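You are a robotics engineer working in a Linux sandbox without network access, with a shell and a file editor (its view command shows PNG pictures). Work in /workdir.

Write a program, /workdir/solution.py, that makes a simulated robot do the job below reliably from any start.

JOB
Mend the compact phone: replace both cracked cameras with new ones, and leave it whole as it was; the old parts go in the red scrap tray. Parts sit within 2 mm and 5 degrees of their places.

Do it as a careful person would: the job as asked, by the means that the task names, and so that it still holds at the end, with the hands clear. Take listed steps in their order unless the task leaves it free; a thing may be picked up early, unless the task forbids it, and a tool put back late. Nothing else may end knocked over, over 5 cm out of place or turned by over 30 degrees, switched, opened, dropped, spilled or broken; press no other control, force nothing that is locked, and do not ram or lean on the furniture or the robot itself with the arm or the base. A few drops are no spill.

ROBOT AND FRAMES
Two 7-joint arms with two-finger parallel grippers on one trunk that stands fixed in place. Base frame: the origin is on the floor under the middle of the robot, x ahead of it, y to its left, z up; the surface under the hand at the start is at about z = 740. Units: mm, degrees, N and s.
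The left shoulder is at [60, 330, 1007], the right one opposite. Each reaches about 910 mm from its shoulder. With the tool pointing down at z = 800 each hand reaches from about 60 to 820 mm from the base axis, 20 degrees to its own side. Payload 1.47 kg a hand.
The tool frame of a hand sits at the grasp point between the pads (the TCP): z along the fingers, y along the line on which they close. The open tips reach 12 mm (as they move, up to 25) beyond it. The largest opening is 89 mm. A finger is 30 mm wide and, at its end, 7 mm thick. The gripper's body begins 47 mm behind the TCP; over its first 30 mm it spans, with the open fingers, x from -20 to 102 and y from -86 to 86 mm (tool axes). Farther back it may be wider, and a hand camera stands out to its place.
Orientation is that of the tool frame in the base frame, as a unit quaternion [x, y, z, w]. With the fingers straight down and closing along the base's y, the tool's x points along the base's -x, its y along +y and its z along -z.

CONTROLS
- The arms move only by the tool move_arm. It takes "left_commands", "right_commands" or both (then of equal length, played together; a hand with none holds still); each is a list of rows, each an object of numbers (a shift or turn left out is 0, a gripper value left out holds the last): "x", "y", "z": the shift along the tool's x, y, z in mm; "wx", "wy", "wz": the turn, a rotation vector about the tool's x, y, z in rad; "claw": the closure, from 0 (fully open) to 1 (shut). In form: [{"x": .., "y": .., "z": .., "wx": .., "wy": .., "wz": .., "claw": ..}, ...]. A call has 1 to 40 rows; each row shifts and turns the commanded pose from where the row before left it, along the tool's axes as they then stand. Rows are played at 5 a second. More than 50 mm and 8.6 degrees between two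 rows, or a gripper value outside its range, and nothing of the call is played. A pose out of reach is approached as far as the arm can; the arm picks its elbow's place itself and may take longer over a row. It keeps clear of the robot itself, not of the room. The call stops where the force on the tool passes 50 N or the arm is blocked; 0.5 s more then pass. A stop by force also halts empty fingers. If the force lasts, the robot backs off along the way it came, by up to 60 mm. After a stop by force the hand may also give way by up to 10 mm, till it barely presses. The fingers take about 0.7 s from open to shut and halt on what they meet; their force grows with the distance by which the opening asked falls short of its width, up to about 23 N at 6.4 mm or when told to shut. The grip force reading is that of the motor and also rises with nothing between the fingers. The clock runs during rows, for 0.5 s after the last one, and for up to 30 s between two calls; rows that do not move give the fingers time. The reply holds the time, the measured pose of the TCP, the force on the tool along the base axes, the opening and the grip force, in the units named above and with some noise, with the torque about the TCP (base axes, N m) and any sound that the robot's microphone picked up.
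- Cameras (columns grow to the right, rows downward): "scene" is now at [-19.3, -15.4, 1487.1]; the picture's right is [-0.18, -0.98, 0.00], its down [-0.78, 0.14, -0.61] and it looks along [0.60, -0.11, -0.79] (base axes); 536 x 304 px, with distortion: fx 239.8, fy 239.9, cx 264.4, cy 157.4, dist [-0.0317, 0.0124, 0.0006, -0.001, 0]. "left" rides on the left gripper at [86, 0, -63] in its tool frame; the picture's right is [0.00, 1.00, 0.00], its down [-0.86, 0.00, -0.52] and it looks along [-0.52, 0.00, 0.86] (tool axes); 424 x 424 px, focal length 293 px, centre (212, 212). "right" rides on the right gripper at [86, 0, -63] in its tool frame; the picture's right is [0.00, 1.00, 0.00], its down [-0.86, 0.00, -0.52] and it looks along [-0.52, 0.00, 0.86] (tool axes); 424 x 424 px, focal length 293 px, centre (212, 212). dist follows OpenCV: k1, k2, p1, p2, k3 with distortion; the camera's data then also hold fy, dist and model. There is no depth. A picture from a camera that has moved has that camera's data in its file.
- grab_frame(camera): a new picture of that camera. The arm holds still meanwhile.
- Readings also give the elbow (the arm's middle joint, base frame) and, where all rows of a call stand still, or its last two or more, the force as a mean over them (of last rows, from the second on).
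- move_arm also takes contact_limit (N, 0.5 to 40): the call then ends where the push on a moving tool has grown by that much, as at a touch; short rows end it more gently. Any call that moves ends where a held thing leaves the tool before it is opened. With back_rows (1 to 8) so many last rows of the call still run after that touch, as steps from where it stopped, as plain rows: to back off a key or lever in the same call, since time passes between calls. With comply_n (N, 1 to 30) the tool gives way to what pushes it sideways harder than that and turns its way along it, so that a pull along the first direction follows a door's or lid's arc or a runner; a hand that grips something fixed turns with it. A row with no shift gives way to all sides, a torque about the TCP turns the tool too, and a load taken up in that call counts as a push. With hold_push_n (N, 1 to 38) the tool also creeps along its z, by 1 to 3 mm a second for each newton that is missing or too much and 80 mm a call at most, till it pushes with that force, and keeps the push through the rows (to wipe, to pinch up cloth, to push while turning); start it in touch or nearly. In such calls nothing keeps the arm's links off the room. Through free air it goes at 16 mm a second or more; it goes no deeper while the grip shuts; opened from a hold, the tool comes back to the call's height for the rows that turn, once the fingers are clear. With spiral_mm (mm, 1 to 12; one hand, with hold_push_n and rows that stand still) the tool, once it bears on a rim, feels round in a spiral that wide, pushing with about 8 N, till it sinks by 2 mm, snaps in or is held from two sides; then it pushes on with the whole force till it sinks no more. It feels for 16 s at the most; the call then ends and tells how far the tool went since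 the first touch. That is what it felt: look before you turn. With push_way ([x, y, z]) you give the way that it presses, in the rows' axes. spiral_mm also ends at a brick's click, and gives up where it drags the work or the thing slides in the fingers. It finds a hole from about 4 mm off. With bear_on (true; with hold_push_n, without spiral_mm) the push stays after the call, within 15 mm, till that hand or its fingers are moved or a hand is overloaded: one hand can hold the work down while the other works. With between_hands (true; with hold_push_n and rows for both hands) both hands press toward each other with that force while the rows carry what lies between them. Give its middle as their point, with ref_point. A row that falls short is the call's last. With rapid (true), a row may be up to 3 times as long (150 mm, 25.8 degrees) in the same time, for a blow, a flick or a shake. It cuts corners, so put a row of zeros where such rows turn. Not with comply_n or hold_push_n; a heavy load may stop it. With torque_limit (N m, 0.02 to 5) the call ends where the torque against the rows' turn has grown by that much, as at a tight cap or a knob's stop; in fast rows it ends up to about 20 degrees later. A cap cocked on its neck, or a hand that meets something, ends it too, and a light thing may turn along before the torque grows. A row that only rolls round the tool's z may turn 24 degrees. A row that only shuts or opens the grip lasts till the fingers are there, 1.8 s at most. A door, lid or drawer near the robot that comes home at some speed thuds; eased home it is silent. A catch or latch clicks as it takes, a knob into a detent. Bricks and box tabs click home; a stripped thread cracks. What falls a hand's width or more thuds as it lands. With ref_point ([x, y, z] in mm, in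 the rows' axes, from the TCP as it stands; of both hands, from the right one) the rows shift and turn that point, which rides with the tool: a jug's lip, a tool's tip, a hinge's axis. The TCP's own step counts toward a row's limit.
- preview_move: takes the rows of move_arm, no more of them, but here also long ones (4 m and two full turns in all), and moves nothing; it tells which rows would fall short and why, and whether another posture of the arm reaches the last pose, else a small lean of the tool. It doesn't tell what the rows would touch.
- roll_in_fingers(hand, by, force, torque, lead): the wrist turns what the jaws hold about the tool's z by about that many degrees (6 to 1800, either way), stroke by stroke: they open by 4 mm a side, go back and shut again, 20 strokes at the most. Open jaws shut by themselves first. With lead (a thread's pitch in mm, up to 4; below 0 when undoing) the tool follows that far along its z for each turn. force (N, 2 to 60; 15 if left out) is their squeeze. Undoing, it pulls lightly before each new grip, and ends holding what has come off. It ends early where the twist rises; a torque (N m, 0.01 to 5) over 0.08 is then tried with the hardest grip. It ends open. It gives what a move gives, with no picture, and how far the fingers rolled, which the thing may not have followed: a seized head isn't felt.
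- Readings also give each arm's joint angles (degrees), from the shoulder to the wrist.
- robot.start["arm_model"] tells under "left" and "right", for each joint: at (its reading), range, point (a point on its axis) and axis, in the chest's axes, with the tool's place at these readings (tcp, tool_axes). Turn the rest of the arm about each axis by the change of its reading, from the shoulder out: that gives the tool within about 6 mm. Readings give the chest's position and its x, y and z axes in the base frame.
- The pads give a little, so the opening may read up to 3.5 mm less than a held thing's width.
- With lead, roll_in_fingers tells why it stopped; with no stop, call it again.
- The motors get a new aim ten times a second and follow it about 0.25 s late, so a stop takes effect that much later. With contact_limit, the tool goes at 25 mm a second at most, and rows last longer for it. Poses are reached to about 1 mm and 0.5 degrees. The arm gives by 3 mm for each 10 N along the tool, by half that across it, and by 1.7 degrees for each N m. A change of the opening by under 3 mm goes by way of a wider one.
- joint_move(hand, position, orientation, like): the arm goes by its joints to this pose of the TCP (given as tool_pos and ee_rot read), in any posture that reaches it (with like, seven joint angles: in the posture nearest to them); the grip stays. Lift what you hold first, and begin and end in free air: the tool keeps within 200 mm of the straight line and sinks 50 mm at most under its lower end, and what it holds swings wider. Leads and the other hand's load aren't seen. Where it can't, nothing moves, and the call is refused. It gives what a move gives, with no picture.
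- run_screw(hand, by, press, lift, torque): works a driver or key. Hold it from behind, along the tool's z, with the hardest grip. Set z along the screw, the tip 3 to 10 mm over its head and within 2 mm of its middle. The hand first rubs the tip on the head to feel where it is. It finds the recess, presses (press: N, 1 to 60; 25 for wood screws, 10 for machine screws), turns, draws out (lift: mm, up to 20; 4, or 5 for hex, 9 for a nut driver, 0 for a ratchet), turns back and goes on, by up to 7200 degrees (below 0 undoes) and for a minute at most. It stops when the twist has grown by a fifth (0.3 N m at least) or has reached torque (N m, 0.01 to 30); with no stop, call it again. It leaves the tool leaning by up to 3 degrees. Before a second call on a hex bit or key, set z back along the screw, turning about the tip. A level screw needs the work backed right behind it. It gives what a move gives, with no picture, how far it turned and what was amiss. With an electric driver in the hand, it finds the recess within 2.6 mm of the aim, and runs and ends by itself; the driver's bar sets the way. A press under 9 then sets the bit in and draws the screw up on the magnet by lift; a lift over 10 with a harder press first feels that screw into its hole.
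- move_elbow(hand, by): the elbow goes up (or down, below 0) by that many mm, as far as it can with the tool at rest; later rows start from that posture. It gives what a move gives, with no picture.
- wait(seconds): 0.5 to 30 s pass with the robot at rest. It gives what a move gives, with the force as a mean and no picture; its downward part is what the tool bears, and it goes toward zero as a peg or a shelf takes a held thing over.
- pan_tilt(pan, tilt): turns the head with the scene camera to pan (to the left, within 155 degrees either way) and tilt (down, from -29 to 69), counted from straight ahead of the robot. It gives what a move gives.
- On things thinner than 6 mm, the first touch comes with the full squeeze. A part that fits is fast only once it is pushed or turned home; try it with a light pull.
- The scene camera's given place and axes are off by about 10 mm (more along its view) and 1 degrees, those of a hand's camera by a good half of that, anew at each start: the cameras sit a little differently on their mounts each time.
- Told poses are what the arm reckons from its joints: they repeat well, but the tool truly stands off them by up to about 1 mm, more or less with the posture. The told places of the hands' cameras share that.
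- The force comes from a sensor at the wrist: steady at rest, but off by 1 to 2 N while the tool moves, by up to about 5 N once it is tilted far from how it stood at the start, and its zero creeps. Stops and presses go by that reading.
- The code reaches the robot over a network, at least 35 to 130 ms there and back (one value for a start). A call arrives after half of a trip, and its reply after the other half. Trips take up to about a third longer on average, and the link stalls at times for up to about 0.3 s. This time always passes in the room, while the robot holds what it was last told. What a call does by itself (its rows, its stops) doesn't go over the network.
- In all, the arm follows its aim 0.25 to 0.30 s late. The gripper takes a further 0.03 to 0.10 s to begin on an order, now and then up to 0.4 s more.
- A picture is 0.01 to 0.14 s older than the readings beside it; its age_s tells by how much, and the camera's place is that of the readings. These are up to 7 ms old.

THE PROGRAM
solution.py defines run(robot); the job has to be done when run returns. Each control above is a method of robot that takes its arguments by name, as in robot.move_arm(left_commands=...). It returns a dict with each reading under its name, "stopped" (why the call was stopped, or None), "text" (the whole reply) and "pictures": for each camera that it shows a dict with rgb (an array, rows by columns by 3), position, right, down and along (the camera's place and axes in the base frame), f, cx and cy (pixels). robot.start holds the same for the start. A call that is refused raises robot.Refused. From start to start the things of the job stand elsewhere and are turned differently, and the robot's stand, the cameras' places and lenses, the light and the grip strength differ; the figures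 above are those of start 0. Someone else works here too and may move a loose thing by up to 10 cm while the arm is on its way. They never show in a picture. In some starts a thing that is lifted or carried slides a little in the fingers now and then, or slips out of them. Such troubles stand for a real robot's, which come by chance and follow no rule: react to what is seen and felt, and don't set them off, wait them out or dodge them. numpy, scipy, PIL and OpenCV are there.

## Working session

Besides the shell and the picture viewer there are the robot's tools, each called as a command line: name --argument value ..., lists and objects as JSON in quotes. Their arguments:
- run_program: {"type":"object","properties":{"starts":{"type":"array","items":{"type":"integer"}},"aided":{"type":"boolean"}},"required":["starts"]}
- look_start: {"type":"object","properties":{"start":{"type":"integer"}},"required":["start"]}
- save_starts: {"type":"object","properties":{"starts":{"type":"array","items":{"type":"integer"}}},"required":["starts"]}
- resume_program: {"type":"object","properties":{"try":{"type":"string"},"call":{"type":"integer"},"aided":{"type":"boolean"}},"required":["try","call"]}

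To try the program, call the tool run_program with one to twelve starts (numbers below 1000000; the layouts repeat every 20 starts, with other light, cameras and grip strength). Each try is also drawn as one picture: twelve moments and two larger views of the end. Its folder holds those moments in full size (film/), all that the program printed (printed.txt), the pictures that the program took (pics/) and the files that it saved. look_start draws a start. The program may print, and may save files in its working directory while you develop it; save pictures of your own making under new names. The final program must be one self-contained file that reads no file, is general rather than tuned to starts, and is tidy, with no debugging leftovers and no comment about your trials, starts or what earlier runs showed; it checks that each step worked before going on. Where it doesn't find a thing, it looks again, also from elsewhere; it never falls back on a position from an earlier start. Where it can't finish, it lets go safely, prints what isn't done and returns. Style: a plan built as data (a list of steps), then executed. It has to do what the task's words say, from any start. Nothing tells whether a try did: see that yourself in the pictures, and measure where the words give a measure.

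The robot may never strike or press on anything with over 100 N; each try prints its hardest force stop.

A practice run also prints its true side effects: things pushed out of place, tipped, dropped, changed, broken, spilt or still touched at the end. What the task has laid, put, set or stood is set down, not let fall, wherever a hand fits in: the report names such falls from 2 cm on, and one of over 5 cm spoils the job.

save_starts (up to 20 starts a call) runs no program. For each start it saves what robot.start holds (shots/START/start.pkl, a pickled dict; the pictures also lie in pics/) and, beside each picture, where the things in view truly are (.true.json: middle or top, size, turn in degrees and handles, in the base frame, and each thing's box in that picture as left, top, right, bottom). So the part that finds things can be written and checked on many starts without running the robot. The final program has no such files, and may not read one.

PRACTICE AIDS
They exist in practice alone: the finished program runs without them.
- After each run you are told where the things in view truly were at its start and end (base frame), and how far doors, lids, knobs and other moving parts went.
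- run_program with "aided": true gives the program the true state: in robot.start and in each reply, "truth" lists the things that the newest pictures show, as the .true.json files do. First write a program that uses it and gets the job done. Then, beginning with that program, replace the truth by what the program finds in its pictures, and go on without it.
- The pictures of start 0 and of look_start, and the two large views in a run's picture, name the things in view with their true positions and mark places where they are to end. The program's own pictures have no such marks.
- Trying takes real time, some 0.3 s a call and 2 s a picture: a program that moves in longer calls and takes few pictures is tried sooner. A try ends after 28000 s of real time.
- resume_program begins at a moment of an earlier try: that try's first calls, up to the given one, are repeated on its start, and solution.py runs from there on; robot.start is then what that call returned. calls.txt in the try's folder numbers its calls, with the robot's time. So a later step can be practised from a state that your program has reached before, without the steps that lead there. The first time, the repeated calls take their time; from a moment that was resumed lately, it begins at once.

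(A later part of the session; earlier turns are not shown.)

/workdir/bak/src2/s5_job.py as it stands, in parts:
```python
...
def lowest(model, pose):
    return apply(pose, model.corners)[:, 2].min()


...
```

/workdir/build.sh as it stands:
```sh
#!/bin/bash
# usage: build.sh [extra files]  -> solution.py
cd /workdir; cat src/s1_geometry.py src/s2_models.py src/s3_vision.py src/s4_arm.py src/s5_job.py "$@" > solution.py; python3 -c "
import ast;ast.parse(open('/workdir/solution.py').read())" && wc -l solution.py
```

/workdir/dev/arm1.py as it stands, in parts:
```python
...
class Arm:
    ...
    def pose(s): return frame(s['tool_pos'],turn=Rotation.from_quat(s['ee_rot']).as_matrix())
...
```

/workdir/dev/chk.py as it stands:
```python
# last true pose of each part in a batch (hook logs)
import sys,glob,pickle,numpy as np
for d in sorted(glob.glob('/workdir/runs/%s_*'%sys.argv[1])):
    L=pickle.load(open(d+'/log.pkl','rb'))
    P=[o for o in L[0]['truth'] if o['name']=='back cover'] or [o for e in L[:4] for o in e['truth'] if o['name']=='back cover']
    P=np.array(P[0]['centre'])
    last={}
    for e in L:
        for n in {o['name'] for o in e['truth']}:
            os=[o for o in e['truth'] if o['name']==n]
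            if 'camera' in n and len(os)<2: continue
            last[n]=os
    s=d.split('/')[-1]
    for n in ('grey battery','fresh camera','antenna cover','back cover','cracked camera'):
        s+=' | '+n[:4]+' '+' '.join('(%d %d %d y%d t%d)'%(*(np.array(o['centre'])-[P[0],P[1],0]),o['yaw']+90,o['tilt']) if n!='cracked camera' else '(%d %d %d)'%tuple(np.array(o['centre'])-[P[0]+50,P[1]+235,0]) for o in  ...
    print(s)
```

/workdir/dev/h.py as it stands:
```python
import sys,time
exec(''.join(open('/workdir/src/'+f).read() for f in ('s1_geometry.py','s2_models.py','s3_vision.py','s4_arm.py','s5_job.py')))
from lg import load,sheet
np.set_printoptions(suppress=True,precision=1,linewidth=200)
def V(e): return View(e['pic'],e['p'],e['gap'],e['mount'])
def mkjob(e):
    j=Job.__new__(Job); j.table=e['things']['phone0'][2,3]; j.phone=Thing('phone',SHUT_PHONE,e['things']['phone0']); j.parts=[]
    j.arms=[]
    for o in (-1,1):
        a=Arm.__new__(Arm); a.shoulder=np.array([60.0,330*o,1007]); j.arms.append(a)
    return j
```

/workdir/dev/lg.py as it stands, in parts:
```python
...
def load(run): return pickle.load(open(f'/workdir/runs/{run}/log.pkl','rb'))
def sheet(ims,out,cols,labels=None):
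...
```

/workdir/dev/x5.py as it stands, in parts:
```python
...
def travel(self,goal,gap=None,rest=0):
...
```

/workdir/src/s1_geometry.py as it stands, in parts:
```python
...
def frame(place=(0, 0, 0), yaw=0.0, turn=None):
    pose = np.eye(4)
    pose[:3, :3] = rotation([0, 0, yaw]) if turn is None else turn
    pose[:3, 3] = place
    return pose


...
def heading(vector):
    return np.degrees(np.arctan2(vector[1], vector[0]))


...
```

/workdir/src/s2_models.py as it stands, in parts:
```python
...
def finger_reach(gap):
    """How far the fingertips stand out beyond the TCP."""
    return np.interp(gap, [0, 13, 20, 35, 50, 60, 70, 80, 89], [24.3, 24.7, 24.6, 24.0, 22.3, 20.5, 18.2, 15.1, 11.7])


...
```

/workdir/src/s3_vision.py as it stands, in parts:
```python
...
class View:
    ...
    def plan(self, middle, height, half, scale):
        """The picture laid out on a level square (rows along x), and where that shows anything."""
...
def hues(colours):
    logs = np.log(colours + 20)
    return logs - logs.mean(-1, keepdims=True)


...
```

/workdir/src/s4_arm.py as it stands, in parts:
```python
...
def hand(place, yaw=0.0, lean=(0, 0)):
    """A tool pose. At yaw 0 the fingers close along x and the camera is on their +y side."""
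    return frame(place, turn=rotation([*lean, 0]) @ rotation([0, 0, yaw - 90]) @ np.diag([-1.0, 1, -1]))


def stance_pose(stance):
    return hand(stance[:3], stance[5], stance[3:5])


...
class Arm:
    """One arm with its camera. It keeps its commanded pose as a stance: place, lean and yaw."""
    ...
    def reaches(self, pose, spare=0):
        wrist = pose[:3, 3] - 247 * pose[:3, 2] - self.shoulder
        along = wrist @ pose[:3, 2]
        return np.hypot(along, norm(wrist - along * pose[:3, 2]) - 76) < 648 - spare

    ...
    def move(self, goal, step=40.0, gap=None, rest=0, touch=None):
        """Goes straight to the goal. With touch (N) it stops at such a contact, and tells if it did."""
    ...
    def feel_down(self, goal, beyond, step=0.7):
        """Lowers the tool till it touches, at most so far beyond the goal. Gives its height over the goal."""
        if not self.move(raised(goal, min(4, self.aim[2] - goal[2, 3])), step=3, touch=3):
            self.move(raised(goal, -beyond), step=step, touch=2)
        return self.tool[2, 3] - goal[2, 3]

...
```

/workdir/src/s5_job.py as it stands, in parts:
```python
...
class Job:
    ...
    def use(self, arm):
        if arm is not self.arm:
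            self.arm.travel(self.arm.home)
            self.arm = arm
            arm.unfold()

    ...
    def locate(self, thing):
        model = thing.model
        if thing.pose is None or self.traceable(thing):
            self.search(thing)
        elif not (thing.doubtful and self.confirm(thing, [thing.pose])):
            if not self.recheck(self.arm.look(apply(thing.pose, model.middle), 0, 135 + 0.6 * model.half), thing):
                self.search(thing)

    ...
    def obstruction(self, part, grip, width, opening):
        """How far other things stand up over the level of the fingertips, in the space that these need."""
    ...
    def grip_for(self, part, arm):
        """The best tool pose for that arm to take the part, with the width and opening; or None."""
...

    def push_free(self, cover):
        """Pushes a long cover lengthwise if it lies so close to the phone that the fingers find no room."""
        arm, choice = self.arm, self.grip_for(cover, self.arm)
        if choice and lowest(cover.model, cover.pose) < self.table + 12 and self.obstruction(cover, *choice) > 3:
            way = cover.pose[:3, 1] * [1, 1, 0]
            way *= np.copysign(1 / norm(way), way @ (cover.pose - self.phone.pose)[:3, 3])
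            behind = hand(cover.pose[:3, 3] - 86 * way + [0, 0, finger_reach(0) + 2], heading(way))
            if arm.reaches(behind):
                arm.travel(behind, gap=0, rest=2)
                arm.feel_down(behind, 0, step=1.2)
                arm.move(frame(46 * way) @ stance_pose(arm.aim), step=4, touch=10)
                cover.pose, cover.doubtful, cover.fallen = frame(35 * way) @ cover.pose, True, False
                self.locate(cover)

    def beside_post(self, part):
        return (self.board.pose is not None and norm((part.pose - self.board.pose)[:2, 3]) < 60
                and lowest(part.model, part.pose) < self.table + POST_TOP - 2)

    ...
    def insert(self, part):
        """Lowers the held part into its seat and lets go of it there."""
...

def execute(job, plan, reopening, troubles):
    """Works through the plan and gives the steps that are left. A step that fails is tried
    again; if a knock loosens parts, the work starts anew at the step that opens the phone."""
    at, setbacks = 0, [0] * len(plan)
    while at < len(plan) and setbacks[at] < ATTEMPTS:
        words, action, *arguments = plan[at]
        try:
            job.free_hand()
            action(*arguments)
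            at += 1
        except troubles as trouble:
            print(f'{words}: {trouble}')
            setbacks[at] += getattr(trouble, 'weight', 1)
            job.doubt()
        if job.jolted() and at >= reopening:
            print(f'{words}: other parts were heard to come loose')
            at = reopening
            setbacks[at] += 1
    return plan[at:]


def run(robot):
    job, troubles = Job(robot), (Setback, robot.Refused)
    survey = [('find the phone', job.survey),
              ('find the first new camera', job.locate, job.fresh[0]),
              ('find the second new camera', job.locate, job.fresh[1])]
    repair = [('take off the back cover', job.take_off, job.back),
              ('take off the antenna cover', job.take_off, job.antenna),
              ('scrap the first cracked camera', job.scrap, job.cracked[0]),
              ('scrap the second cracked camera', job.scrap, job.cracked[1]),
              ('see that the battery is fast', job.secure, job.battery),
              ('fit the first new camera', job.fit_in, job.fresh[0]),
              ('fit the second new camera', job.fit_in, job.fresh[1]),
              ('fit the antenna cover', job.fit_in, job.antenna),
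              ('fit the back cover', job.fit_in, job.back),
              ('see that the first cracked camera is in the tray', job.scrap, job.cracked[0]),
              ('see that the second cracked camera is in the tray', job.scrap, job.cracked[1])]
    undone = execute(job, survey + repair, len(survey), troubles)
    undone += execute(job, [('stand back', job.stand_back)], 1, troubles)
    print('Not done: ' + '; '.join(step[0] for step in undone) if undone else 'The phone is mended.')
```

```bash
cd /workdir && python3 - <<'E'
p='src/s5_job.py'; s=open(p).read()
def sub(old,new):
    global s
    assert s.count(old)==1,old
    s=s.replace(old,new)
sub("def execute(job, plan, reopening, troubles):","def execute(job, plan, troubles, reopening=np.inf):")
sub("execute(job, survey + repair, len(survey), troubles)","execute(job, survey + repair, troubles, reopening=len(survey))")
sub("execute(job, [('stand back', job.stand_back)], 1, troubles)","execute(job, [('stand back', job.stand_back)], troubles)")
open(p,'w').write(s)
E
cat > dev/salt.py <<'E'
SALT=7; P_LEAN=0.3; MAX_DROPS=2
E
./build.sh dev/hook.py dev/x4.py dev/salt.py
```

```text
1482 solution.py
```

run_program --starts '[363,360,361,364,370,365,368,372,374,379]' --aided true

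```text
start 363: the program ran to its end; ended at 333 s after 176 calls; force stops 0; side effects: none; picture: runs/052_start363/film.png
truly, at the start (base frame, mm): fresh camera middle [527.0, -85.0, 755.0], turned -84.0 degrees; fresh camera middle [577.0, -80.0, 755.0], turned -84.0 degrees; back cover middle [680.0, 50.0, 771.0], turned -90.0 degrees; mend scrap top [730.0, 285.0, 744.0], turned -90.0 degrees; spares board middle [553.0, -87.0, 745.0], turned -84.0 degrees; red scrap tray middle [730.0, 285.0, 750.0], turned -90.0 degrees
truly, at the end (base frame, mm): grey battery middle [680.0, 58.0, 769.0], turned -90.0 degrees; fresh camera middle [527.0, -85.0, 755.0], turned -84.0 degrees; fresh camera middle [577.0, -80.0, 755.0], turned -84.0 degrees; antenna cover middle [680.0, 9.0, 770.0], turned -90.0 degrees; back cover middle [616.0, 49.0, 750.0], turned -90.0 degrees; mend scrap top [730.0, 285.0, 744.0], turned -90.0 degrees; front cover middle [588.0, 560.0, 749.0], turned -90.0 degrees
DROP back cover 0.6
take off the back cover: the back cover slipped out of the fingers
take off the back cover: the fingers do not get down to the back cover
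Not done: take off the back cover; take off the antenna cover; scrap the first cracked camera; scrap the second cracked camera; see that the battery is fast; fit the first new camera; fit the second new camera; fit the antenna cover; fit the back cover; see that the first cracked camera is in the tray; see that the second cracked camera is in the tray
cpu 65 clock   333  pics 54

start 360: the program ran to its end; ended at 350 s after 262 calls; force stops 0; side effects: none; picture: runs/052_start360/film.png
truly, at the start (base frame, mm): fresh camera middle [528.0, -294.0, 755.0], turned -99.0 degrees; fresh camera middle [577.0, -302.0, 755.0], turned -99.0 degrees; back cover middle [580.0, -50.0, 771.0], turned -90.0 degrees; cracked camera middle [567.0, -97.0, 771.0], turned -90.0 degrees; cracked camera middle [593.0, -97.0, 771.0], turned -90.0 degrees; mend scrap top [630.0, 185.0, 744.0], turned -90.0 degrees; spares board middle [552.0, -303.0, 745.0], turned -99.0 degrees; red scrap tray middle [630.0, 185.0, 750.0], turned -90.0 degrees
truly, at the end (base frame, mm): back cover middle [580.0, -50.0, 771.0], turned -90.0 degrees; cracked camera middle [604.0, 164.0, 748.0], turned -139.0 degrees; cracked camera middle [603.0, 200.0, 748.0], turned -136.0 degrees; mend scrap top [630.0, 185.0, 744.0], turned -90.0 degrees; front cover middle [488.0, 460.0, 749.0], turned -90.0 degrees; screen window middle [570.0, 428.0, 752.0], turned -90.0 degrees; number keypad middle [570.0, 496.0, 754.0], turned -90.0 degrees; fascia parts board middle [560.0, 460.0, 745.0], turned -90.0 degrees; spares board middle [552.0, -303.0, 745.0], turned -99.0 degrees; back shell middle [475.0, 665.0, 745.0], turned -90.0 degrees; call keypad middle [645.0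, 418.0, 754.0], turned -90.0 degrees; small screen middle [645.0, 488.0, 753.0], turned -90.0 degrees
DROP new camera 1.0
fit the first new camera: the new camera slipped out of the fingers
The phone is mended.
cpu 29 clock   350  pics 72

start 361: the program ran to its end; ended at 366 s after 286 calls; force stops 0; side effects: none; picture: runs/052_start361/film.png
truly, at the start (base frame, mm): fresh camera middle [618.0, -360.0, 755.0], turned -57.0 degrees; fresh camera middle [660.0, -333.0, 755.0], turned -57.0 degrees; back cover middle [630.0, -100.0, 771.0], turned -90.0 degrees; mend scrap top [680.0, 135.0, 744.0], turned -90.0 degrees; spares board middle [641.0, -350.0, 745.0], turned -57.0 degrees; red scrap tray middle [680.0, 135.0, 750.0], turned -90.0 degrees
truly, at the end (base frame, mm): back cover middle [630.0, -100.0, 771.0], turned -90.0 degrees; mend scrap top [680.0, 135.0, 744.0], turned -90.0 degrees; front cover middle [538.0, 410.0, 749.0], turned -90.0 degrees; back shell middle [525.0, 615.0, 745.0], turned -90.0 degrees; number keypad middle [620.0, 446.0, 754.0], turned -90.0 degrees; screen window middle [620.0, 378.0, 752.0], turned -90.0 degrees; fascia parts board middle [610.0, 410.0, 745.0], turned -90.0 degrees; spares board middle [641.0, -350.0, 745.0], turned -57.0 degrees
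DROP back cover 0.1
fit the back cover: the back cover slipped out of the fingers
The phone is mended.
cpu 22 clock   366  pics 68

start 364: the program ran to its end; ended at 450 s after 342 calls; force stops 0; side effects: none; picture: runs/052_start364/film.png
truly, at the start (base frame, mm): fresh camera middle [599.0, -277.0, 755.0], turned -124.0 degrees; fresh camera middle [640.0, -305.0, 755.0], turned -124.0 degrees; back cover middle [630.0, -50.0, 771.0], turned -90.0 degrees; mend scrap top [680.0, 185.0, 744.0], turned -90.0 degrees; spares board middle [617.0, -295.0, 745.0], turned -124.0 degrees
truly, at the end (base frame, mm): back cover middle [630.0, -50.0, 771.0], turned -90.0 degrees; mend scrap top [680.0, 185.0, 744.0], turned -90.0 degrees; front cover middle [538.0, 460.0, 749.0], turned -90.0 degrees; screen window middle [620.0, 428.0, 752.0], turned -90.0 degrees; number keypad middle [620.0, 496.0, 754.0], turned -90.0 degrees; fascia parts board middle [610.0, 460.0, 745.0], turned -90.0 degrees; back shell middle [525.0, 665.0, 745.0], turned -90.0 degrees; spares board middle [617.0, -295.0, 745.0], turned -124.0 degrees
DROP antenna cover 0.2
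take off the antenna cover: the antenna cover slipped out of the fingers
DROP cracked camera 0.75
scrap the first cracked camera: the cracked camera slipped out of the fingers
fit the back cover: the back cover has not snapped in
The phone is mended.
cpu 43 clock   450  pics 87

start 370: the program ran to its end; ended at 432 s after 317 calls; force stops 0; side effects: none; picture: runs/052_start370/film.png
truly, at the start (base frame, mm): fresh camera middle [574.0, -154.0, 755.0], turned -67.0 degrees; fresh camera middle [620.0, -134.0, 755.0], turned -67.0 degrees; back cover middle [680.0, 0.0, 771.0], turned -90.0 degrees; mend scrap top [730.0, 235.0, 744.0], turned -90.0 degrees; spares board middle [599.0, -148.0, 745.0], turned -67.0 degrees; red scrap tray middle [730.0, 235.0, 750.0], turned -90.0 degrees
truly, at the end (base frame, mm): back cover middle [680.0, 0.0, 771.0], turned -90.0 degrees; cracked camera middle [702.0, 213.0, 748.0], turned -140.0 degrees; cracked camera middle [701.0, 265.0, 748.0], turned -90.0 degrees; mend scrap top [731.0, 235.0, 744.0], turned -90.0 degrees; front cover middle [588.0, 510.0, 749.0], turned -90.0 degrees
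DROP back cover 0.9
take off the back cover: the back cover slipped out of the fingers
DROP antenna cover 0.9
take off the antenna cover: the antenna cover slipped out of the fingers
The phone is mended.
cpu 32 clock   432  pics 77

start 365: the program ran to its end; ended at 454 s after 345 calls; force stops 0; side effects: none; picture: runs/052_start365/film.png
truly, at the start (base frame, mm): fresh camera middle [528.0, -224.0, 755.0], turned -100.0 degrees; fresh camera middle [577.0, -233.0, 755.0], turned -100.0 degrees; back cover middle [680.0, -50.0, 771.0], turned -90.0 degrees; mend scrap top [730.0, 185.0, 744.0], turned -90.0 degrees; spares board middle [552.0, -233.0, 745.0], turned -100.0 degrees; red scrap tray middle [730.0, 185.0, 750.0], turned -90.0 degrees; front cover middle [588.0, 460.0, 749.0], turned -90.0 degrees
truly, at the end (base frame, mm): back cover middle [680.0, -50.0, 771.0], turned -90.0 degrees; mend scrap top [730.0, 185.0, 744.0], turned -90.0 degrees; front cover middle [588.0, 460.0, 749.0], turned -90.0 degrees; spares board middle [555.0, -232.0, 745.0], turned -100.0 degrees
DROP new camera 0.45
fit the second new camera: the new camera slipped out of the fingers
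DROP new camera 0.15
The phone is mended.
cpu 31 clock   454  pics 85

start 368: the program ran to its end; ended at 445 s after 312 calls; force stops 0; side effects: none; picture: runs/052_start368/film.png
truly, at the start (base frame, mm): fresh camera middle [656.0, -227.0, 755.0], turned -119.0 degrees; fresh camera middle [699.0, -251.0, 755.0], turned -119.0 degrees; back cover middle [680.0, -50.0, 771.0], turned -90.0 degrees; cracked camera middle [667.0, -97.0, 771.0], turned -90.0 degrees; mend scrap top [730.0, 185.0, 744.0], turned -90.0 degrees; spares board middle [675.0, -243.0, 745.0], turned -119.0 degrees; red scrap tray middle [730.0, 185.0, 750.0], turned -90.0 degrees; front cover middle [588.0, 460.0, 749.0], turned -90.0 degrees; screen window middle [670.0, 428.0, 752.0], turned -90.0 degrees
truly, at the end (base frame, mm): back cover middle [680.0, -50.0, 771.0], turned -90.0 degrees; mend scrap top [730.0, 185.0, 744.0], turned -90.0 degrees; front cover middle [588.0, 460.0, 749.0], turned -90.0 degrees
DROP new camera 1.0
fit the first new camera: the new camera slipped out of the fingers
DROP back cover 0.45
fit the back cover: the back cover slipped out of the fingers
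The phone is mended.
cpu 45 clock   445  pics 85

start 372: the program ran to its end; ended at 417 s after 321 calls; force stops 0; side effects: none; picture: runs/052_start372/film.png
truly, at the start (base frame, mm): fresh camera middle [486.0, -322.0, 755.0], turned -81.0 degrees; fresh camera middle [536.0, -315.0, 755.0], turned -81.0 degrees; back cover middle [580.0, -100.0, 771.0], turned -90.0 degrees; cracked camera middle [567.0, -147.0, 771.0], turned -90.0 degrees; cracked camera middle [593.0, -147.0, 771.0], turned -90.0 degrees; mend scrap top [630.0, 135.0, 744.0], turned -90.0 degrees; spares board middle [512.0, -323.0, 745.0], turned -81.0 degrees; red scrap tray middle [630.0, 135.0, 750.0], turned -90.0 degrees
truly, at the end (base frame, mm): back cover middle [580.0, -100.0, 771.0], turned -90.0 degrees; mend scrap top [630.0, 135.0, 744.0], turned -90.0 degrees; front cover middle [488.0, 410.0, 749.0], turned -90.0 degrees; spares board middle [512.0, -323.0, 745.0], turned -81.0 degrees; number keypad middle [570.0, 446.0, 754.0], turned -90.0 degrees; screen window middle [570.0, 378.0, 752.0], turned -90.0 degrees; fascia parts board middle [560.0, 410.0, 745.0], turned -90.0 degrees; back shell middle [475.0, 615.0, 745.0], turned -90.0 degrees; small screen middle [645.0, 438.0, 753.0], turned -90.0 degrees; call keypad middle [645.0, 368.0, 754.0], turned -90.0 degrees
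DROP antenna cover 0.1
take off the antenna cover: the antenna cover slipped out of the fingers
DROP cracked camera 0.9
scrap the first cracked camera: the cracked camera slipped out of the fingers
The phone is mended.
cpu 36 clock   417  pics 81

start 374: the program ran to its end; ended at 382 s after 301 calls; force stops 0; side effects: none; picture: runs/052_start374/film.png
truly, at the start (base frame, mm): fresh camera middle [611.0, -339.0, 755.0], turned -83.0 degrees; fresh camera middle [660.0, -332.0, 755.0], turned -83.0 degrees; back cover middle [580.0, -150.0, 771.0], turned -90.0 degrees; mend scrap top [630.0, 85.0, 744.0], turned -90.0 degrees; red scrap tray middle [630.0, 85.0, 750.0], turned -90.0 degrees; spares board middle [636.0, -340.0, 745.0], turned -83.0 degrees; front cover middle [488.0, 360.0, 749.0], turned -90.0 degrees
truly, at the end (base frame, mm): back cover middle [580.0, -150.0, 771.0], turned -90.0 degrees; mend scrap top [630.0, 85.0, 744.0], turned -90.0 degrees; front cover middle [488.0, 360.0, 749.0], turned -90.0 degrees; back shell middle [475.0, 565.0, 745.0], turned -90.0 degrees; number keypad middle [570.0, 396.0, 754.0], turned -90.0 degrees; fascia parts board middle [560.0, 360.0, 745.0], turned -90.0 degrees; screen window middle [570.0, 328.0, 752.0], turned -90.0 degrees; small screen middle [645.0, 388.0, 753.0], turned -90.0 degrees; spares board middle [636.0, -340.0, 745.0], turned -83.0 degrees; call keypad middle [645.0, 318.0, 754.0], turned -90.0 degrees
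DROP cracked camera 0.3
scrap the second cracked camera: the cracked camera slipped out of the fingers
The phone is mended.
cpu 31 clock   382  pics 76

start 379: the program ran to its end; ended at 470 s after 343 calls; force stops 0; side effects: none; picture: runs/052_start379/film.png
truly, at the start (base frame, mm): fresh camera middle [593.0, -282.0, 755.0], turned -57.0 degrees; fresh camera middle [635.0, -255.0, 755.0], turned -57.0 degrees; back cover middle [630.0, -100.0, 771.0], turned -90.0 degrees; mend scrap top [680.0, 135.0, 744.0], turned -90.0 degrees; spares board middle [617.0, -272.0, 745.0], turned -57.0 degrees
truly, at the end (base frame, mm): fresh camera middle [617.0, -147.0, 771.0], turned -90.0 degrees; fresh camera middle [643.0, -147.0, 771.0], turned -90.0 degrees; back cover middle [630.0, -100.0, 771.0], turned -90.0 degrees; mend scrap top [680.0, 135.0, 744.0], turned -90.0 degrees; front cover middle [538.0, 410.0, 749.0], turned -90.0 degrees; back shell middle [525.0, 615.0, 745.0], turned -90.0 degrees; number keypad middle [620.0, 446.0, 754.0], turned -90.0 degrees; screen window middle [620.0, 378.0, 752.0], turned -90.0 degrees; fascia parts board middle [610.0, 410.0, 745.0], turned -90.0 degrees; spares board middle [617.0, -272.0, 745.0], turned -57.0 degrees
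DROP new camera 0.02
fit the second new camera: the new camera slipped out of the fingers
DROP new camera 0.45
The phone is mended.
cpu 32 clock   470  pics 83
```

```bash
cd /workdir && python3 dev/chk.py 052 2>&1 | cut -c1-200; sed -n '/PRINT DROP/,$p' runs/052_start363/trace.txt | grep -v sightings | cut -c1-185 | head -75; cd dev; python3 lg.py 052_start363 4 v16 v17 v19 v20 v22 v23 v52 v53
```

```text
052_start360 | grey (0 8 769 y0 t0) | fres (-13 -47 771 y0 t0) (13 -47 771 y0 t0) | ante (0 -41 770 y0 t0) | back (0 0 771 y0 t0) | crac (-26 -21 748) (-27 15 748)
052_start361 | grey (0 8 769 y0 t0) | fres (13 -47 771 y0 t0) (-13 -47 771 y0 t0) | ante (0 -41 770 y0 t0) | back (0 0 771 y0 t0) | crac (-27 -22 748) (-26 15 748)
052_start363 | grey (0 8 769 y0 t0) | fres (-153 -135 755 y6 t0) (-103 -130 755 y6 t0) | ante (0 -41 770 y0 t0) | back (-64 -1 750 y0 t10) | crac (-63 -282 771) (-37 -282 771)
052_start364 | grey (0 8 769 y0 t0) | fres (-13 -47 771 y0 t0) (13 -47 771 y0 t0) | ante (0 -41 770 y0 t0) | back (0 0 771 y0 t0) | crac (-27 -21 748) (-27 15 748)
052_start365 | grey (0 8 769 y0 t0) | fres (13 -47 771 y1 t0) (-13 -47 771 y0 t0) | ante (0 -41 770 y0 t0) | back (0 0 771 y0 t0) | crac (-27 -22 748) (-26 14 748)
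052_start368 | grey (0 8 769 y0 t0) | fres (-13 -47 771 y0 t0) (13 -47 771 y1 t0) | ante (0 -41 770 y0 t0) | back (0 0 771 y0 t0) | crac (-27 -22 748) (-27 15 748)
052_start370 | grey (0 8 769 y0 t0) | fres (-13 -47 771 y0 t0) (13 -47 771 y0 t0) | ante (0 -41 770 y0 t0) | back (0 0 771 y0 t0) | crac (-28 -22 748) (-29 30 748)
052_start372 | grey (0 8 769 y0 t0) | fres (-13 -47 771 y0 t0) (13 -47 771 y0 t0) | ante (0 -41 770 y0 t0) | back (0 0 771 y0 t0) | crac (-30 -27 748) (-26 15 748)
052_start374 | grey (0 8 769 y0 t0) | fres (-13 -47 771 y0 t0) (13 -47 771 y0 t0) | ante (0 -41 770 y0 t0) | back (0 0 771 y0 t0) | crac (-29 -18 748) (-28 18 748)
052_start379 | grey (0 8 769 y0 t0) | fres (-13 -47 771 y0 t0) (13 -47 771 y0 t0) | ante (0 -41 770 y0 t0) | back (0 0 771 y0 t0) | crac (-26 -21 748) (-25 15 748)
   62   PRINT DROP back cover 0.6 T(608.4 25.1 806.1 y89.8 t179.8)
   62 PRINT take off the back cover: the back cover slipped out of the fingers
   62 take_off back cover
   62  search back cover
   64      * grey battery (680.0, 58.0, 769.0) -90.0 0
   64      * antenna cover (680.0, 9.0, 770.0) -90.0 0
   64      * back cover (616.0, 49.0, 750.0) -90.0 10
   69   inspect -> back cover at [649.9  56.8 772.4]: [0.80 T(616.9 49.4 746.2 y-0.2 t10.3)]
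   69   confirm -> back cover True -1.00 T(616.9 49.4 746.2 y-0.2 t10.3)
   69  grasp back cover
   69   push_free -> 
   78   recheck -> back cover v18 True 0.85 T(616.8 49.5 746.1 y-0.2 t10.3)
   82   feel_down -> 8.97 xy [-0.2  0.7] F [-0.7, -0.1, 1.1] gap 74.8
   85   feel_down -> 12.47 xy [ 0.7 -0.2] F [0.8, 0.4, 0.8] gap 63.2
   85 PRINT take off the back cover: the fingers do not get down to the back cover
   86 take_off back cover
   86  search back cover
   93   inspect -> back cover at [649.8  56.9 772.4]: [0.91 T(616.8 49.4 745.9 y-0.2 t9.5)]
   93   confirm -> back cover True -1.00 T(616.8 49.4 745.9 y-0.2 t9.5)
   93  grasp back cover
   93   push_free -> 
  102   recheck -> back cover v22 True 0.86 T(617.3 49.3 745.7 y-0.3 t9.6)
  106   feel_down -> 14.46 xy [0.4 0.5] F [-0.4, 0.4, 1.2] gap 74.8
  108   feel_down -> 13.66 xy [0.1 0.5] F [-0.4, 0.1, 0.3] gap 62.8
  108 PRINT take off the back cover: the fingers do not get down to the back cover
  109 take_off back cover
  109  search back cover
  116   inspect -> back cover at [650.   56.7 772.4]: [0.82 T(617.1 49.4 745.6 y-0.2 t9.1)]
  116   confirm -> back cover True -1.00 T(617.1 49.4 745.6 y-0.2 t9.1)
  116  grasp back cover
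  116   push_free -> 
  131   recheck -> back cover v26 False 0.58 T(617.1 49.4 745.6 y-0.2 t9.1)
  131   search back cover
  142    inspect -> back cover at [650.   56.8 772.4]: [0.91 T(616.7 49.4 745.9 y-0.2 t9.5)]
  142    confirm -> back cover True -1.00 T(616.7 49.4 745.9 y-0.2 t9.5)
  148   set_gap -> 74.8 F [0.3, -0.1, 0.1]
  158   feel_down -> 14.29 xy [-0.1  0.1] F [-0.1, 0.4, 0.9] gap 75.2
  161   feel_down -> 12.79 xy [-1.3 -0.3] F [-0.5, 0.0, 1.1] gap 63.2
  161 PRINT take off the back cover: the fingers do not get down to the back cover
  162 take_off back cover
  162  search back cover
  173   inspect -> back cover at [650.1  56.9 772.4]: [0.88 T(616.7 49.6 746.1 y-0.1 t9.2)]
  173   confirm -> back cover True -1.00 T(616.7 49.6 746.1 y-0.1 t9.2)
  173  grasp back cover
  173   push_free -> 
  186   recheck -> back cover v33 True 0.81 T(616.5 50.7 745.9 y-0.1 t9.2)
  190   feel_down -> 9.73 xy [-0.6  0.5] F [-1.2, 0.1, 1.4] gap 75.2
  193   feel_down -> 13.63 xy [ 0.1 -0.5] F [0.3, 0.5, 0.7] gap 63.2
  193 PRINT take off the back cover: the fingers do not get down to the back cover
  194 take_off back cover
  194  search back cover
  205   inspect -> back cover at [649.9  56.8 772.4]: [0.94 T(616.8 49.6 745.8 y-0.1 t10.1)]
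  205   confirm -> back cover True -1.00 T(616.8 49.6 745.8 y-0.1 t10.1)
  205  grasp back cover
  205   push_free -> 
  213   recheck -> back cover v37 True 0.95 T(616.7 49.3 745.8 y-0.1 t10.1)
  218   feel_down -> 9.06 xy [0.  0.7] F [-1.0, -0.3, 1.3] gap 75.2
  220   feel_down -> 12.86 xy [0.9 0. ] F [-0.1, 0.1, 1.7] gap 63.2
  220 PRINT take off the back cover: the fingers do not get down to the back cover
  222 take_off back cover
  222  search back cover
  229   inspect -> back cover at [650.   56.5 772.4]: [0.93 T(616.8 49.6 745.9 y-0.2 t9.6)]
  229   confirm -> back cover True -1.00 T(616.8 49.6 745.9 y-0.2 t9.6)
  229  grasp back cover
  229   push_free -> 
  241   recheck -> back cover v41 True 0.88 T(616.6 51.1 745.5 y-0.0 t9.7)
  245   feel_down -> 9.89 xy [-1.   0.4] F [-0.9, 0.0, 1.3] gap 75.2
  248   feel_down -> 13.89 xy [0.9 0. ] F [0.0, 0.6, 1.7] gap 63.2
  248 PRINT take off the back cover: the fingers do not get down to the back cover
  249 take_off back cover
  249  search back cover
  260   inspect -> back cover at [649.9  56.9 772.4]: [0.92 T(616.8 49.6 746.1 y-0.2 t10.1)]
  260   confirm -> back cover True -1.00 T(616.8 49.6 746.1 y-0.2 t10.1)
  260  grasp back cover
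  260   push_free -> 
```

View /tmp/s.png

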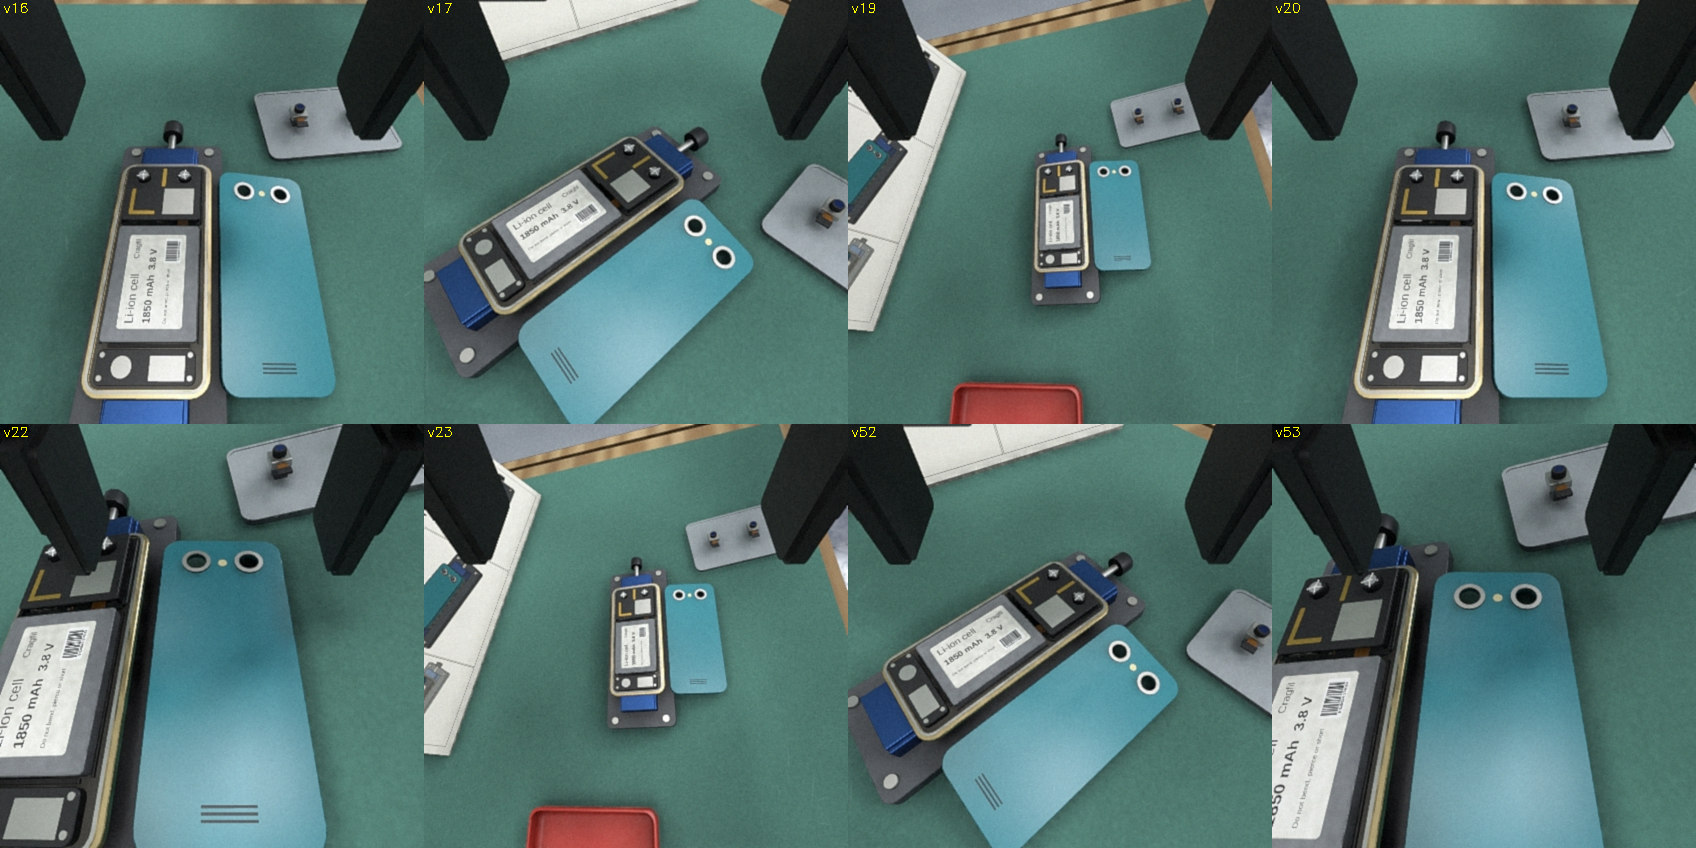

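```bash
cd /workdir && python3 - <<'E'
p='src/s5_job.py'; s=open(p).read()
a=s.index("    def push_free(self, cover):"); b=s.index("    def beside_post(self, part):")
s=s[:a]+'''    def push_free(self, cover):
        """Pushes a long cover lengthwise if it lies so close to the phone that the fingers find no room."""
        taker, choice = self.arm, self.grip_for(cover, self.arm)
        if choice and lowest(cover.model, cover.pose) < self.table + 12 and self.obstruction(cover, *choice) > 3:
            way = cover.pose[:3, 1] * [1, 1, 0]
            way *= np.copysign(1 / norm(way), way @ (cover.pose - self.phone.pose)[:3, 3])
            behind = hand(cover.pose[:3, 3] - 86 * way + [0, 0, finger_reach(0) + 2], heading(way) % 180 - 180)
            for arm in [arm for arm in (taker, *self.arms) if arm.reaches(behind)][:1]:
                self.use(arm)
                arm.travel(behind, gap=0, rest=2)
                arm.feel_down(behind, 0, step=1.2)
                arm.move(frame(46 * way) @ stance_pose(arm.aim), step=4, touch=10)
                cover.pose, cover.doubtful, cover.fallen = frame(35 * way) @ cover.pose, True, False
                self.use(taker)
                self.locate(cover)

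'''+s[b:]
open(p,'w').write(s)
E
cat > dev/cases.py <<'E'
CASES={(680,50):[('back cover',(-66,-1,34),0)],
       (680,0):[('back cover',(-66,3,34),0)],
       (680,-50):[('back cover',(-65,12,34),0)],
       (580,-50):[('back cover',(-68,20,34),0)],
       (630,-100):[('back cover',(-63,-4,34),0)],
       (680,-150):[('back cover',(-70,2,34),0)]}
E
./build.sh dev/hook.py dev/x5.py dev/cases.py
```

```text
1489 solution.py
```

run_program --starts '[363,370,362,373,361,367]' --aided true

```text
start 363: the program ran to its end; ended at 629 s after 417 calls; force stops 0; side effects: none; picture: runs/053_start363/film.png
truly, at the start (base frame, mm): fresh camera middle [527.0, -85.0, 755.0], turned -84.0 degrees; fresh camera middle [577.0, -80.0, 755.0], turned -84.0 degrees; back cover middle [680.0, 50.0, 771.0], turned -90.0 degrees; mend scrap top [730.0, 285.0, 744.0], turned -90.0 degrees; spares board middle [553.0, -87.0, 745.0], turned -84.0 degrees; red scrap tray middle [730.0, 285.0, 750.0], turned -90.0 degrees
truly, at the end (base frame, mm): back cover middle [680.0, 50.0, 771.0], turned -90.0 degrees; cracked camera middle [703.0, 314.0, 748.0], turned -118.0 degrees; cracked camera middle [700.0, 277.0, 748.0], turned -90.0 degrees; mend scrap top [730.0, 285.0, 744.0], turned -90.0 degrees; front cover middle [588.0, 560.0, 749.0], turned -90.0 degrees
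DROP back cover (-66, -1, 34)
take off the back cover: the back cover slipped out of the fingers
fit the back cover: the fingers missed the back cover
fit the back cover: the back cover slipped out of the fingers
The phone is mended.
cpu 52 clock   629  pics 100

start 370: the program ran to its end; ended at 463 s after 335 calls; force stops 0; side effects: none; picture: runs/053_start370/film.png
truly, at the start (base frame, mm): fresh camera middle [574.0, -154.0, 755.0], turned -67.0 degrees; fresh camera middle [620.0, -134.0, 755.0], turned -67.0 degrees; back cover middle [680.0, 0.0, 771.0], turned -90.0 degrees; mend scrap top [730.0, 235.0, 744.0], turned -90.0 degrees; spares board middle [599.0, -148.0, 745.0], turned -67.0 degrees; red scrap tray middle [730.0, 235.0, 750.0], turned -90.0 degrees
truly, at the end (base frame, mm): back cover middle [680.0, 0.0, 771.0], turned -90.0 degrees; cracked camera middle [754.0, 231.0, 748.0], turned 135.0 degrees; cracked camera middle [700.0, 265.0, 748.0], turned -90.0 degrees; mend scrap top [730.0, 235.0, 744.0], turned -90.0 degrees; front cover middle [588.0, 510.0, 749.0], turned -90.0 degrees
DROP back cover (-66, 3, 34)
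take off the back cover: the back cover slipped out of the fingers
The phone is mended.
cpu 33 clock   463  pics 79

start 362: the program ran to its end; ended at 415 s after 304 calls; force stops 0; side effects: none; picture: runs/053_start362/film.png
truly, at the start (base frame, mm): fresh camera middle [522.0, -247.0, 755.0], turned -80.0 degrees; fresh camera middle [572.0, -238.0, 755.0], turned -80.0 degrees; back cover middle [680.0, -50.0, 771.0], turned -90.0 degrees; mend scrap top [730.0, 185.0, 744.0], turned -90.0 degrees; spares board middle [548.0, -247.0, 745.0], turned -80.0 degrees; red scrap tray middle [730.0, 185.0, 750.0], turned -90.0 degrees; front cover middle [588.0, 460.0, 749.0], turned -90.0 degrees
truly, at the end (base frame, mm): back cover middle [680.0, -50.0, 771.0], turned -90.0 degrees; mend scrap top [730.0, 185.0, 744.0], turned -90.0 degrees; front cover middle [588.0, 460.0, 749.0], turned -90.0 degrees; spares board middle [548.0, -247.0, 745.0], turned -80.0 degrees
DROP back cover (-65, 12, 34)
take off the back cover: the back cover slipped out of the fingers
The phone is mended.
cpu 34 clock   415  pics 73

start 373: the program ran to its end; ended at 404 s after 294 calls; force stops 0; side effects: none; picture: runs/053_start373/film.png
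truly, at the start (base frame, mm): fresh camera middle [461.0, -170.0, 755.0], turned -57.0 degrees; fresh camera middle [503.0, -143.0, 755.0], turned -57.0 degrees; back cover middle [580.0, -50.0, 771.0], turned -90.0 degrees; mend scrap top [630.0, 185.0, 744.0], turned -90.0 degrees; spares board middle [485.0, -161.0, 745.0], turned -57.0 degrees; red scrap tray middle [630.0, 185.0, 750.0], turned -90.0 degrees
truly, at the end (base frame, mm): grey battery middle [580.0, -42.0, 769.0], turned -90.0 degrees; fresh camera middle [461.0, -170.0, 755.0], turned -57.0 degrees; fresh camera middle [503.0, -143.0, 755.0], turned -57.0 degrees; antenna cover middle [580.0, -91.0, 770.0], turned -90.0 degrees; back cover middle [474.0, 6.0, 745.0], turned -90.0 degrees; mend scrap top [630.0, 185.0, 744.0], turned -90.0 degrees; front cover middle [488.0, 460.0, 749.0], turned -90.0 degrees; screen window middle [570.0, 428.0, 752.0], turned -90.0 degrees; number keypad middle [570.0, 496.0, 754.0], turned -90.0 degrees; fascia parts board middle [560.0, 460.0, 745.0], turned -90.0 degrees; back shell middle [475.0, 665.0, 745.0], turned -90.0 degrees; call keypad middle [645.0, 418.0, 754.0], turned -90.0 degrees; small screen middle [645.0, 488.0, 753.0], turned -90.0 degrees; spares board middle [485.0, -160.0, 745.0], turned -57.0 degrees
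DROP back cover (-68, 20, 34)
take off the back cover: the back cover slipped out of the fingers
take off the back cover: the fingers missed the back cover
take off the antenna cover: there is no room to lay the antenna cover down
Not done: take off the antenna cover; scrap the first cracked camera; scrap the second cracked camera; see that the battery is fast; fit the first new camera; fit the second new camera; fit the antenna cover; fit the back cover; see that the first cracked camera is in the tray; see that the second cracked camera is in the tray
cpu 45 clock   404  pics 71

start 361: the program ran to its end; ended at 402 s after 301 calls; force stops 0; side effects: none; picture: runs/053_start361/film.png
truly, at the start (base frame, mm): fresh camera middle [618.0, -360.0, 755.0], turned -57.0 degrees; fresh camera middle [660.0, -333.0, 755.0], turned -57.0 degrees; back cover middle [630.0, -100.0, 771.0], turned -90.0 degrees; mend scrap top [680.0, 135.0, 744.0], turned -90.0 degrees; spares board middle [641.0, -350.0, 745.0], turned -57.0 degrees; red scrap tray middle [680.0, 135.0, 750.0], turned -90.0 degrees
truly, at the end (base frame, mm): back cover middle [630.0, -100.0, 771.0], turned -90.0 degrees; mend scrap top [680.0, 135.0, 744.0], turned -90.0 degrees; front cover middle [538.0, 410.0, 749.0], turned -90.0 degrees; back shell middle [525.0, 615.0, 745.0], turned -90.0 degrees; number keypad middle [620.0, 446.0, 754.0], turned -90.0 degrees; screen window middle [620.0, 378.0, 752.0], turned -90.0 degrees; fascia parts board middle [610.0, 410.0, 745.0], turned -90.0 degrees; spares board middle [641.0, -350.0, 745.0], turned -57.0 degrees
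DROP back cover (-63, -4, 34)
take off the back cover: the back cover slipped out of the fingers
The phone is mended.
cpu 33 clock   402  pics 73

start 367: the program ran to its end; ended at 494 s after 348 calls; force stops 0; side effects: none; picture: runs/053_start367/film.png
truly, at the start (base frame, mm): fresh camera middle [633.0, -324.0, 755.0], turned -111.0 degrees; fresh camera middle [679.0, -342.0, 755.0], turned -111.0 degrees; back cover middle [680.0, -150.0, 771.0], turned -90.0 degrees; cracked camera middle [667.0, -197.0, 771.0], turned -90.0 degrees; mend scrap top [730.0, 85.0, 744.0], turned -90.0 degrees; spares board middle [654.0, -338.0, 745.0], turned -111.0 degrees; red scrap tray middle [730.0, 85.0, 750.0], turned -90.0 degrees; screen window middle [670.0, 328.0, 752.0], turned -90.0 degrees; front cover middle [588.0, 360.0, 749.0], turned -90.0 degrees; call keypad middle [745.0, 318.0, 754.0], turned -90.0 degrees
truly, at the end (base frame, mm): back cover middle [680.0, -150.0, 771.0], turned -90.0 degrees; cracked camera middle [703.0, 63.0, 748.0], turned -149.0 degrees; mend scrap top [730.0, 85.0, 744.0], turned -90.0 degrees; front cover middle [588.0, 360.0, 749.0], turned -90.0 degrees; back shell middle [575.0, 565.0, 745.0], turned -90.0 degrees
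DROP back cover (-70, 2, 34)
take off the back cover: the back cover slipped out of the fingers
take off the back cover: the fingers missed the back cover
The phone is mended.
cpu 40 clock   494  pics 83
```

```bash
cd /workdir/dev && sed -n '/PRINT DROP/,$p' ../runs/053_start373/trace.txt | grep -v sightings | cut -c1-165 | head -48; cat > /tmp/cl.py <<'E'
import sys; sys.path.insert(0,'/workdir/dev')
from h import *
out=[]
for run in sys.argv[1:]:
    L=load(run); ov=[e for e in L if e['p'][2]>990][0]; e=L[-1]
    view=V(ov); ph=e['things']['phone0']; table=ph[2,3]
    middle, half, scale = ph[:3, 3] + [-110, 20, 0], 200, 0.5
    image, shown = view.plan(middle, table, half, scale); raw=image.copy()
    image = cv2.GaussianBlur(image, (0, 0), 1.0)
    taken = (~shown | (norm(hues(image) - np.median(hues(image[shown]), axis=0), axis=-1) > 0.12)
             | (norm(np.gradient(np.log(image + 20).mean(-1)), axis=0) > 0.04)).astype(np.uint8)
    a=Arm.__new__(Arm); a.shoulder=np.array([60.0,-330,1007])
    reach=np.array([[a.reaches(hand([middle[0]-half+i/scale,middle[1]-half+j/scale,table+25]),30) for j in range(len(taken))] for i in range(len(taken))])
    vis=raw.copy(); vis[taken>0]=vis[taken>0]*0.5+[120,0,0]; vis[~reach]*=0.5
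    out.append(cv2.resize(np.hstack([raw,vis])[::-1,::-1].astype(np.uint8),None,fx=2,fy=2,interpolation=cv2.INTER_NEAREST))
sheet(out,'/tmp/s.png',2,sys.argv[1:])
E
python3 /tmp/cl.py 053_start373 053_start363 052_start360 052_start372
```

```text
   65   PRINT DROP back cover (-68, 20, 34) T(512.0 -35.9 822.1 y89.9 t180.0)
   65 PRINT take off the back cover: the back cover slipped out of the fingers
   65 take_off back cover
   65  search back cover
   67      * grey battery (580.0, -42.0, 769.0) -90.0 0
   67      * antenna cover (580.0, -91.0, 770.0) -90.0 0
   67      * back cover (509.0, -29.0, 745.0) -88.0 0
   72   inspect -> back cover at [551.1 -32.3 772.2]: [0.93 T(509.2 -29.9 740.0 y2.1 t0.0)]
   72   confirm -> back cover True -1.00 T(509.2 -29.9 740.0 y2.1 t0.0)
   72  grasp back cover
   72   push_free -> 
   79   recheck -> back cover v18 True 0.87 T(509.2 -30.0 740.1 y2.0 t0.0)
   84   feel_down -> 4.61 xy [0.6 0.6] F [0.0, 0.2, 0.7] gap 74.8
   88   feel_down -> 7.31 xy [0.3 0. ] F [-0.7, -1.1, 3.3] gap 63.3
   90   set_gap -> 0.0 F [-1.7, 1.1, 7.0]
   92   set_gap -> 5.6 F [-1.2, 0.0, 2.4]
   92 PRINT take off the back cover: the fingers missed the back cover
   93 take_off back cover
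   93  search back cover
  100   inspect -> back cover at [551.2 -32.2 772.2]: [0.94 T(509.5 -29.5 740.2 y1.7 t0.0)]
  100   confirm -> back cover True -1.00 T(509.5 -29.5 740.2 y1.7 t0.0)
  100  grasp back cover
  100   push_free -> 
  112   recheck -> back cover v22 True 0.89 T(509.5 -29.5 740.1 y1.8 t0.0)
  117   feel_down -> 4.15 xy [-0.2  0.1] F [-0.6, 0.0, 1.0] gap 74.8
  121   feel_down -> 7.05 xy [1.  0.3] F [-0.3, 0.3, 2.3] gap 62.7
  122   set_gap -> 0.0 F [0.3, 0.6, 5.3]
  125   set_gap -> 6.4 F [-0.5, -0.1, 1.9]
  125 PRINT take off the back cover: the fingers missed the back cover
  126 take_off back cover
  126  search back cover
  136   inspect -> back cover at [551.1 -32.4 772.2]: [0.92 T(509.2 -29.6 740.0 y1.7 t0.0)]
  136   confirm -> back cover True -1.00 T(509.2 -29.6 740.0 y1.7 t0.0)
  136  grasp back cover
  149   feel_down -> 2.19 xy [0.4 0.6] F [-0.1, 0.3, 0.6] gap 0.0
  157      * back cover (509.0, 6.0, 745.0) -88.0 0
  157      * spares board (485.0, -160.0, 745.0) -57.0 0
  160   inspect -> back cover at [508.2   5.4 740. ]: [0.93 T(508.8 5.1 739.9 y1.9 t0.0)]
  160   confirm -> back cover True -1.00 T(508.8 5.1 739.9 y1.9 t0.0)
  160   push_free -> 
  168   recheck -> back cover v29 True 0.87 T(508.9 5.2 740.4 y1.8 t0.1)
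  173   feel_down -> 0.02 xy [-0.  -0.1] F [-0.1, 0.2, 0.2] gap 74.8
  174   set_gap -> 59.9 F [-0.1, 0.3, 0.4]
  177  lay_down [right]
  183   feel_down -> -0.01 xy [0.5 0.4] F [-0.2, -0.2, 0.6] gap 59.9
  184   set_gap -> 72.5 F [0.2, 0.0, 0.0]
  188     * back cover (474.0, 6.0, 745.0) -90.0 0
  188  recheck -> back cover v30 True 0.96 T(474.4 5.4 739.9 y0.0 t0.0)
```

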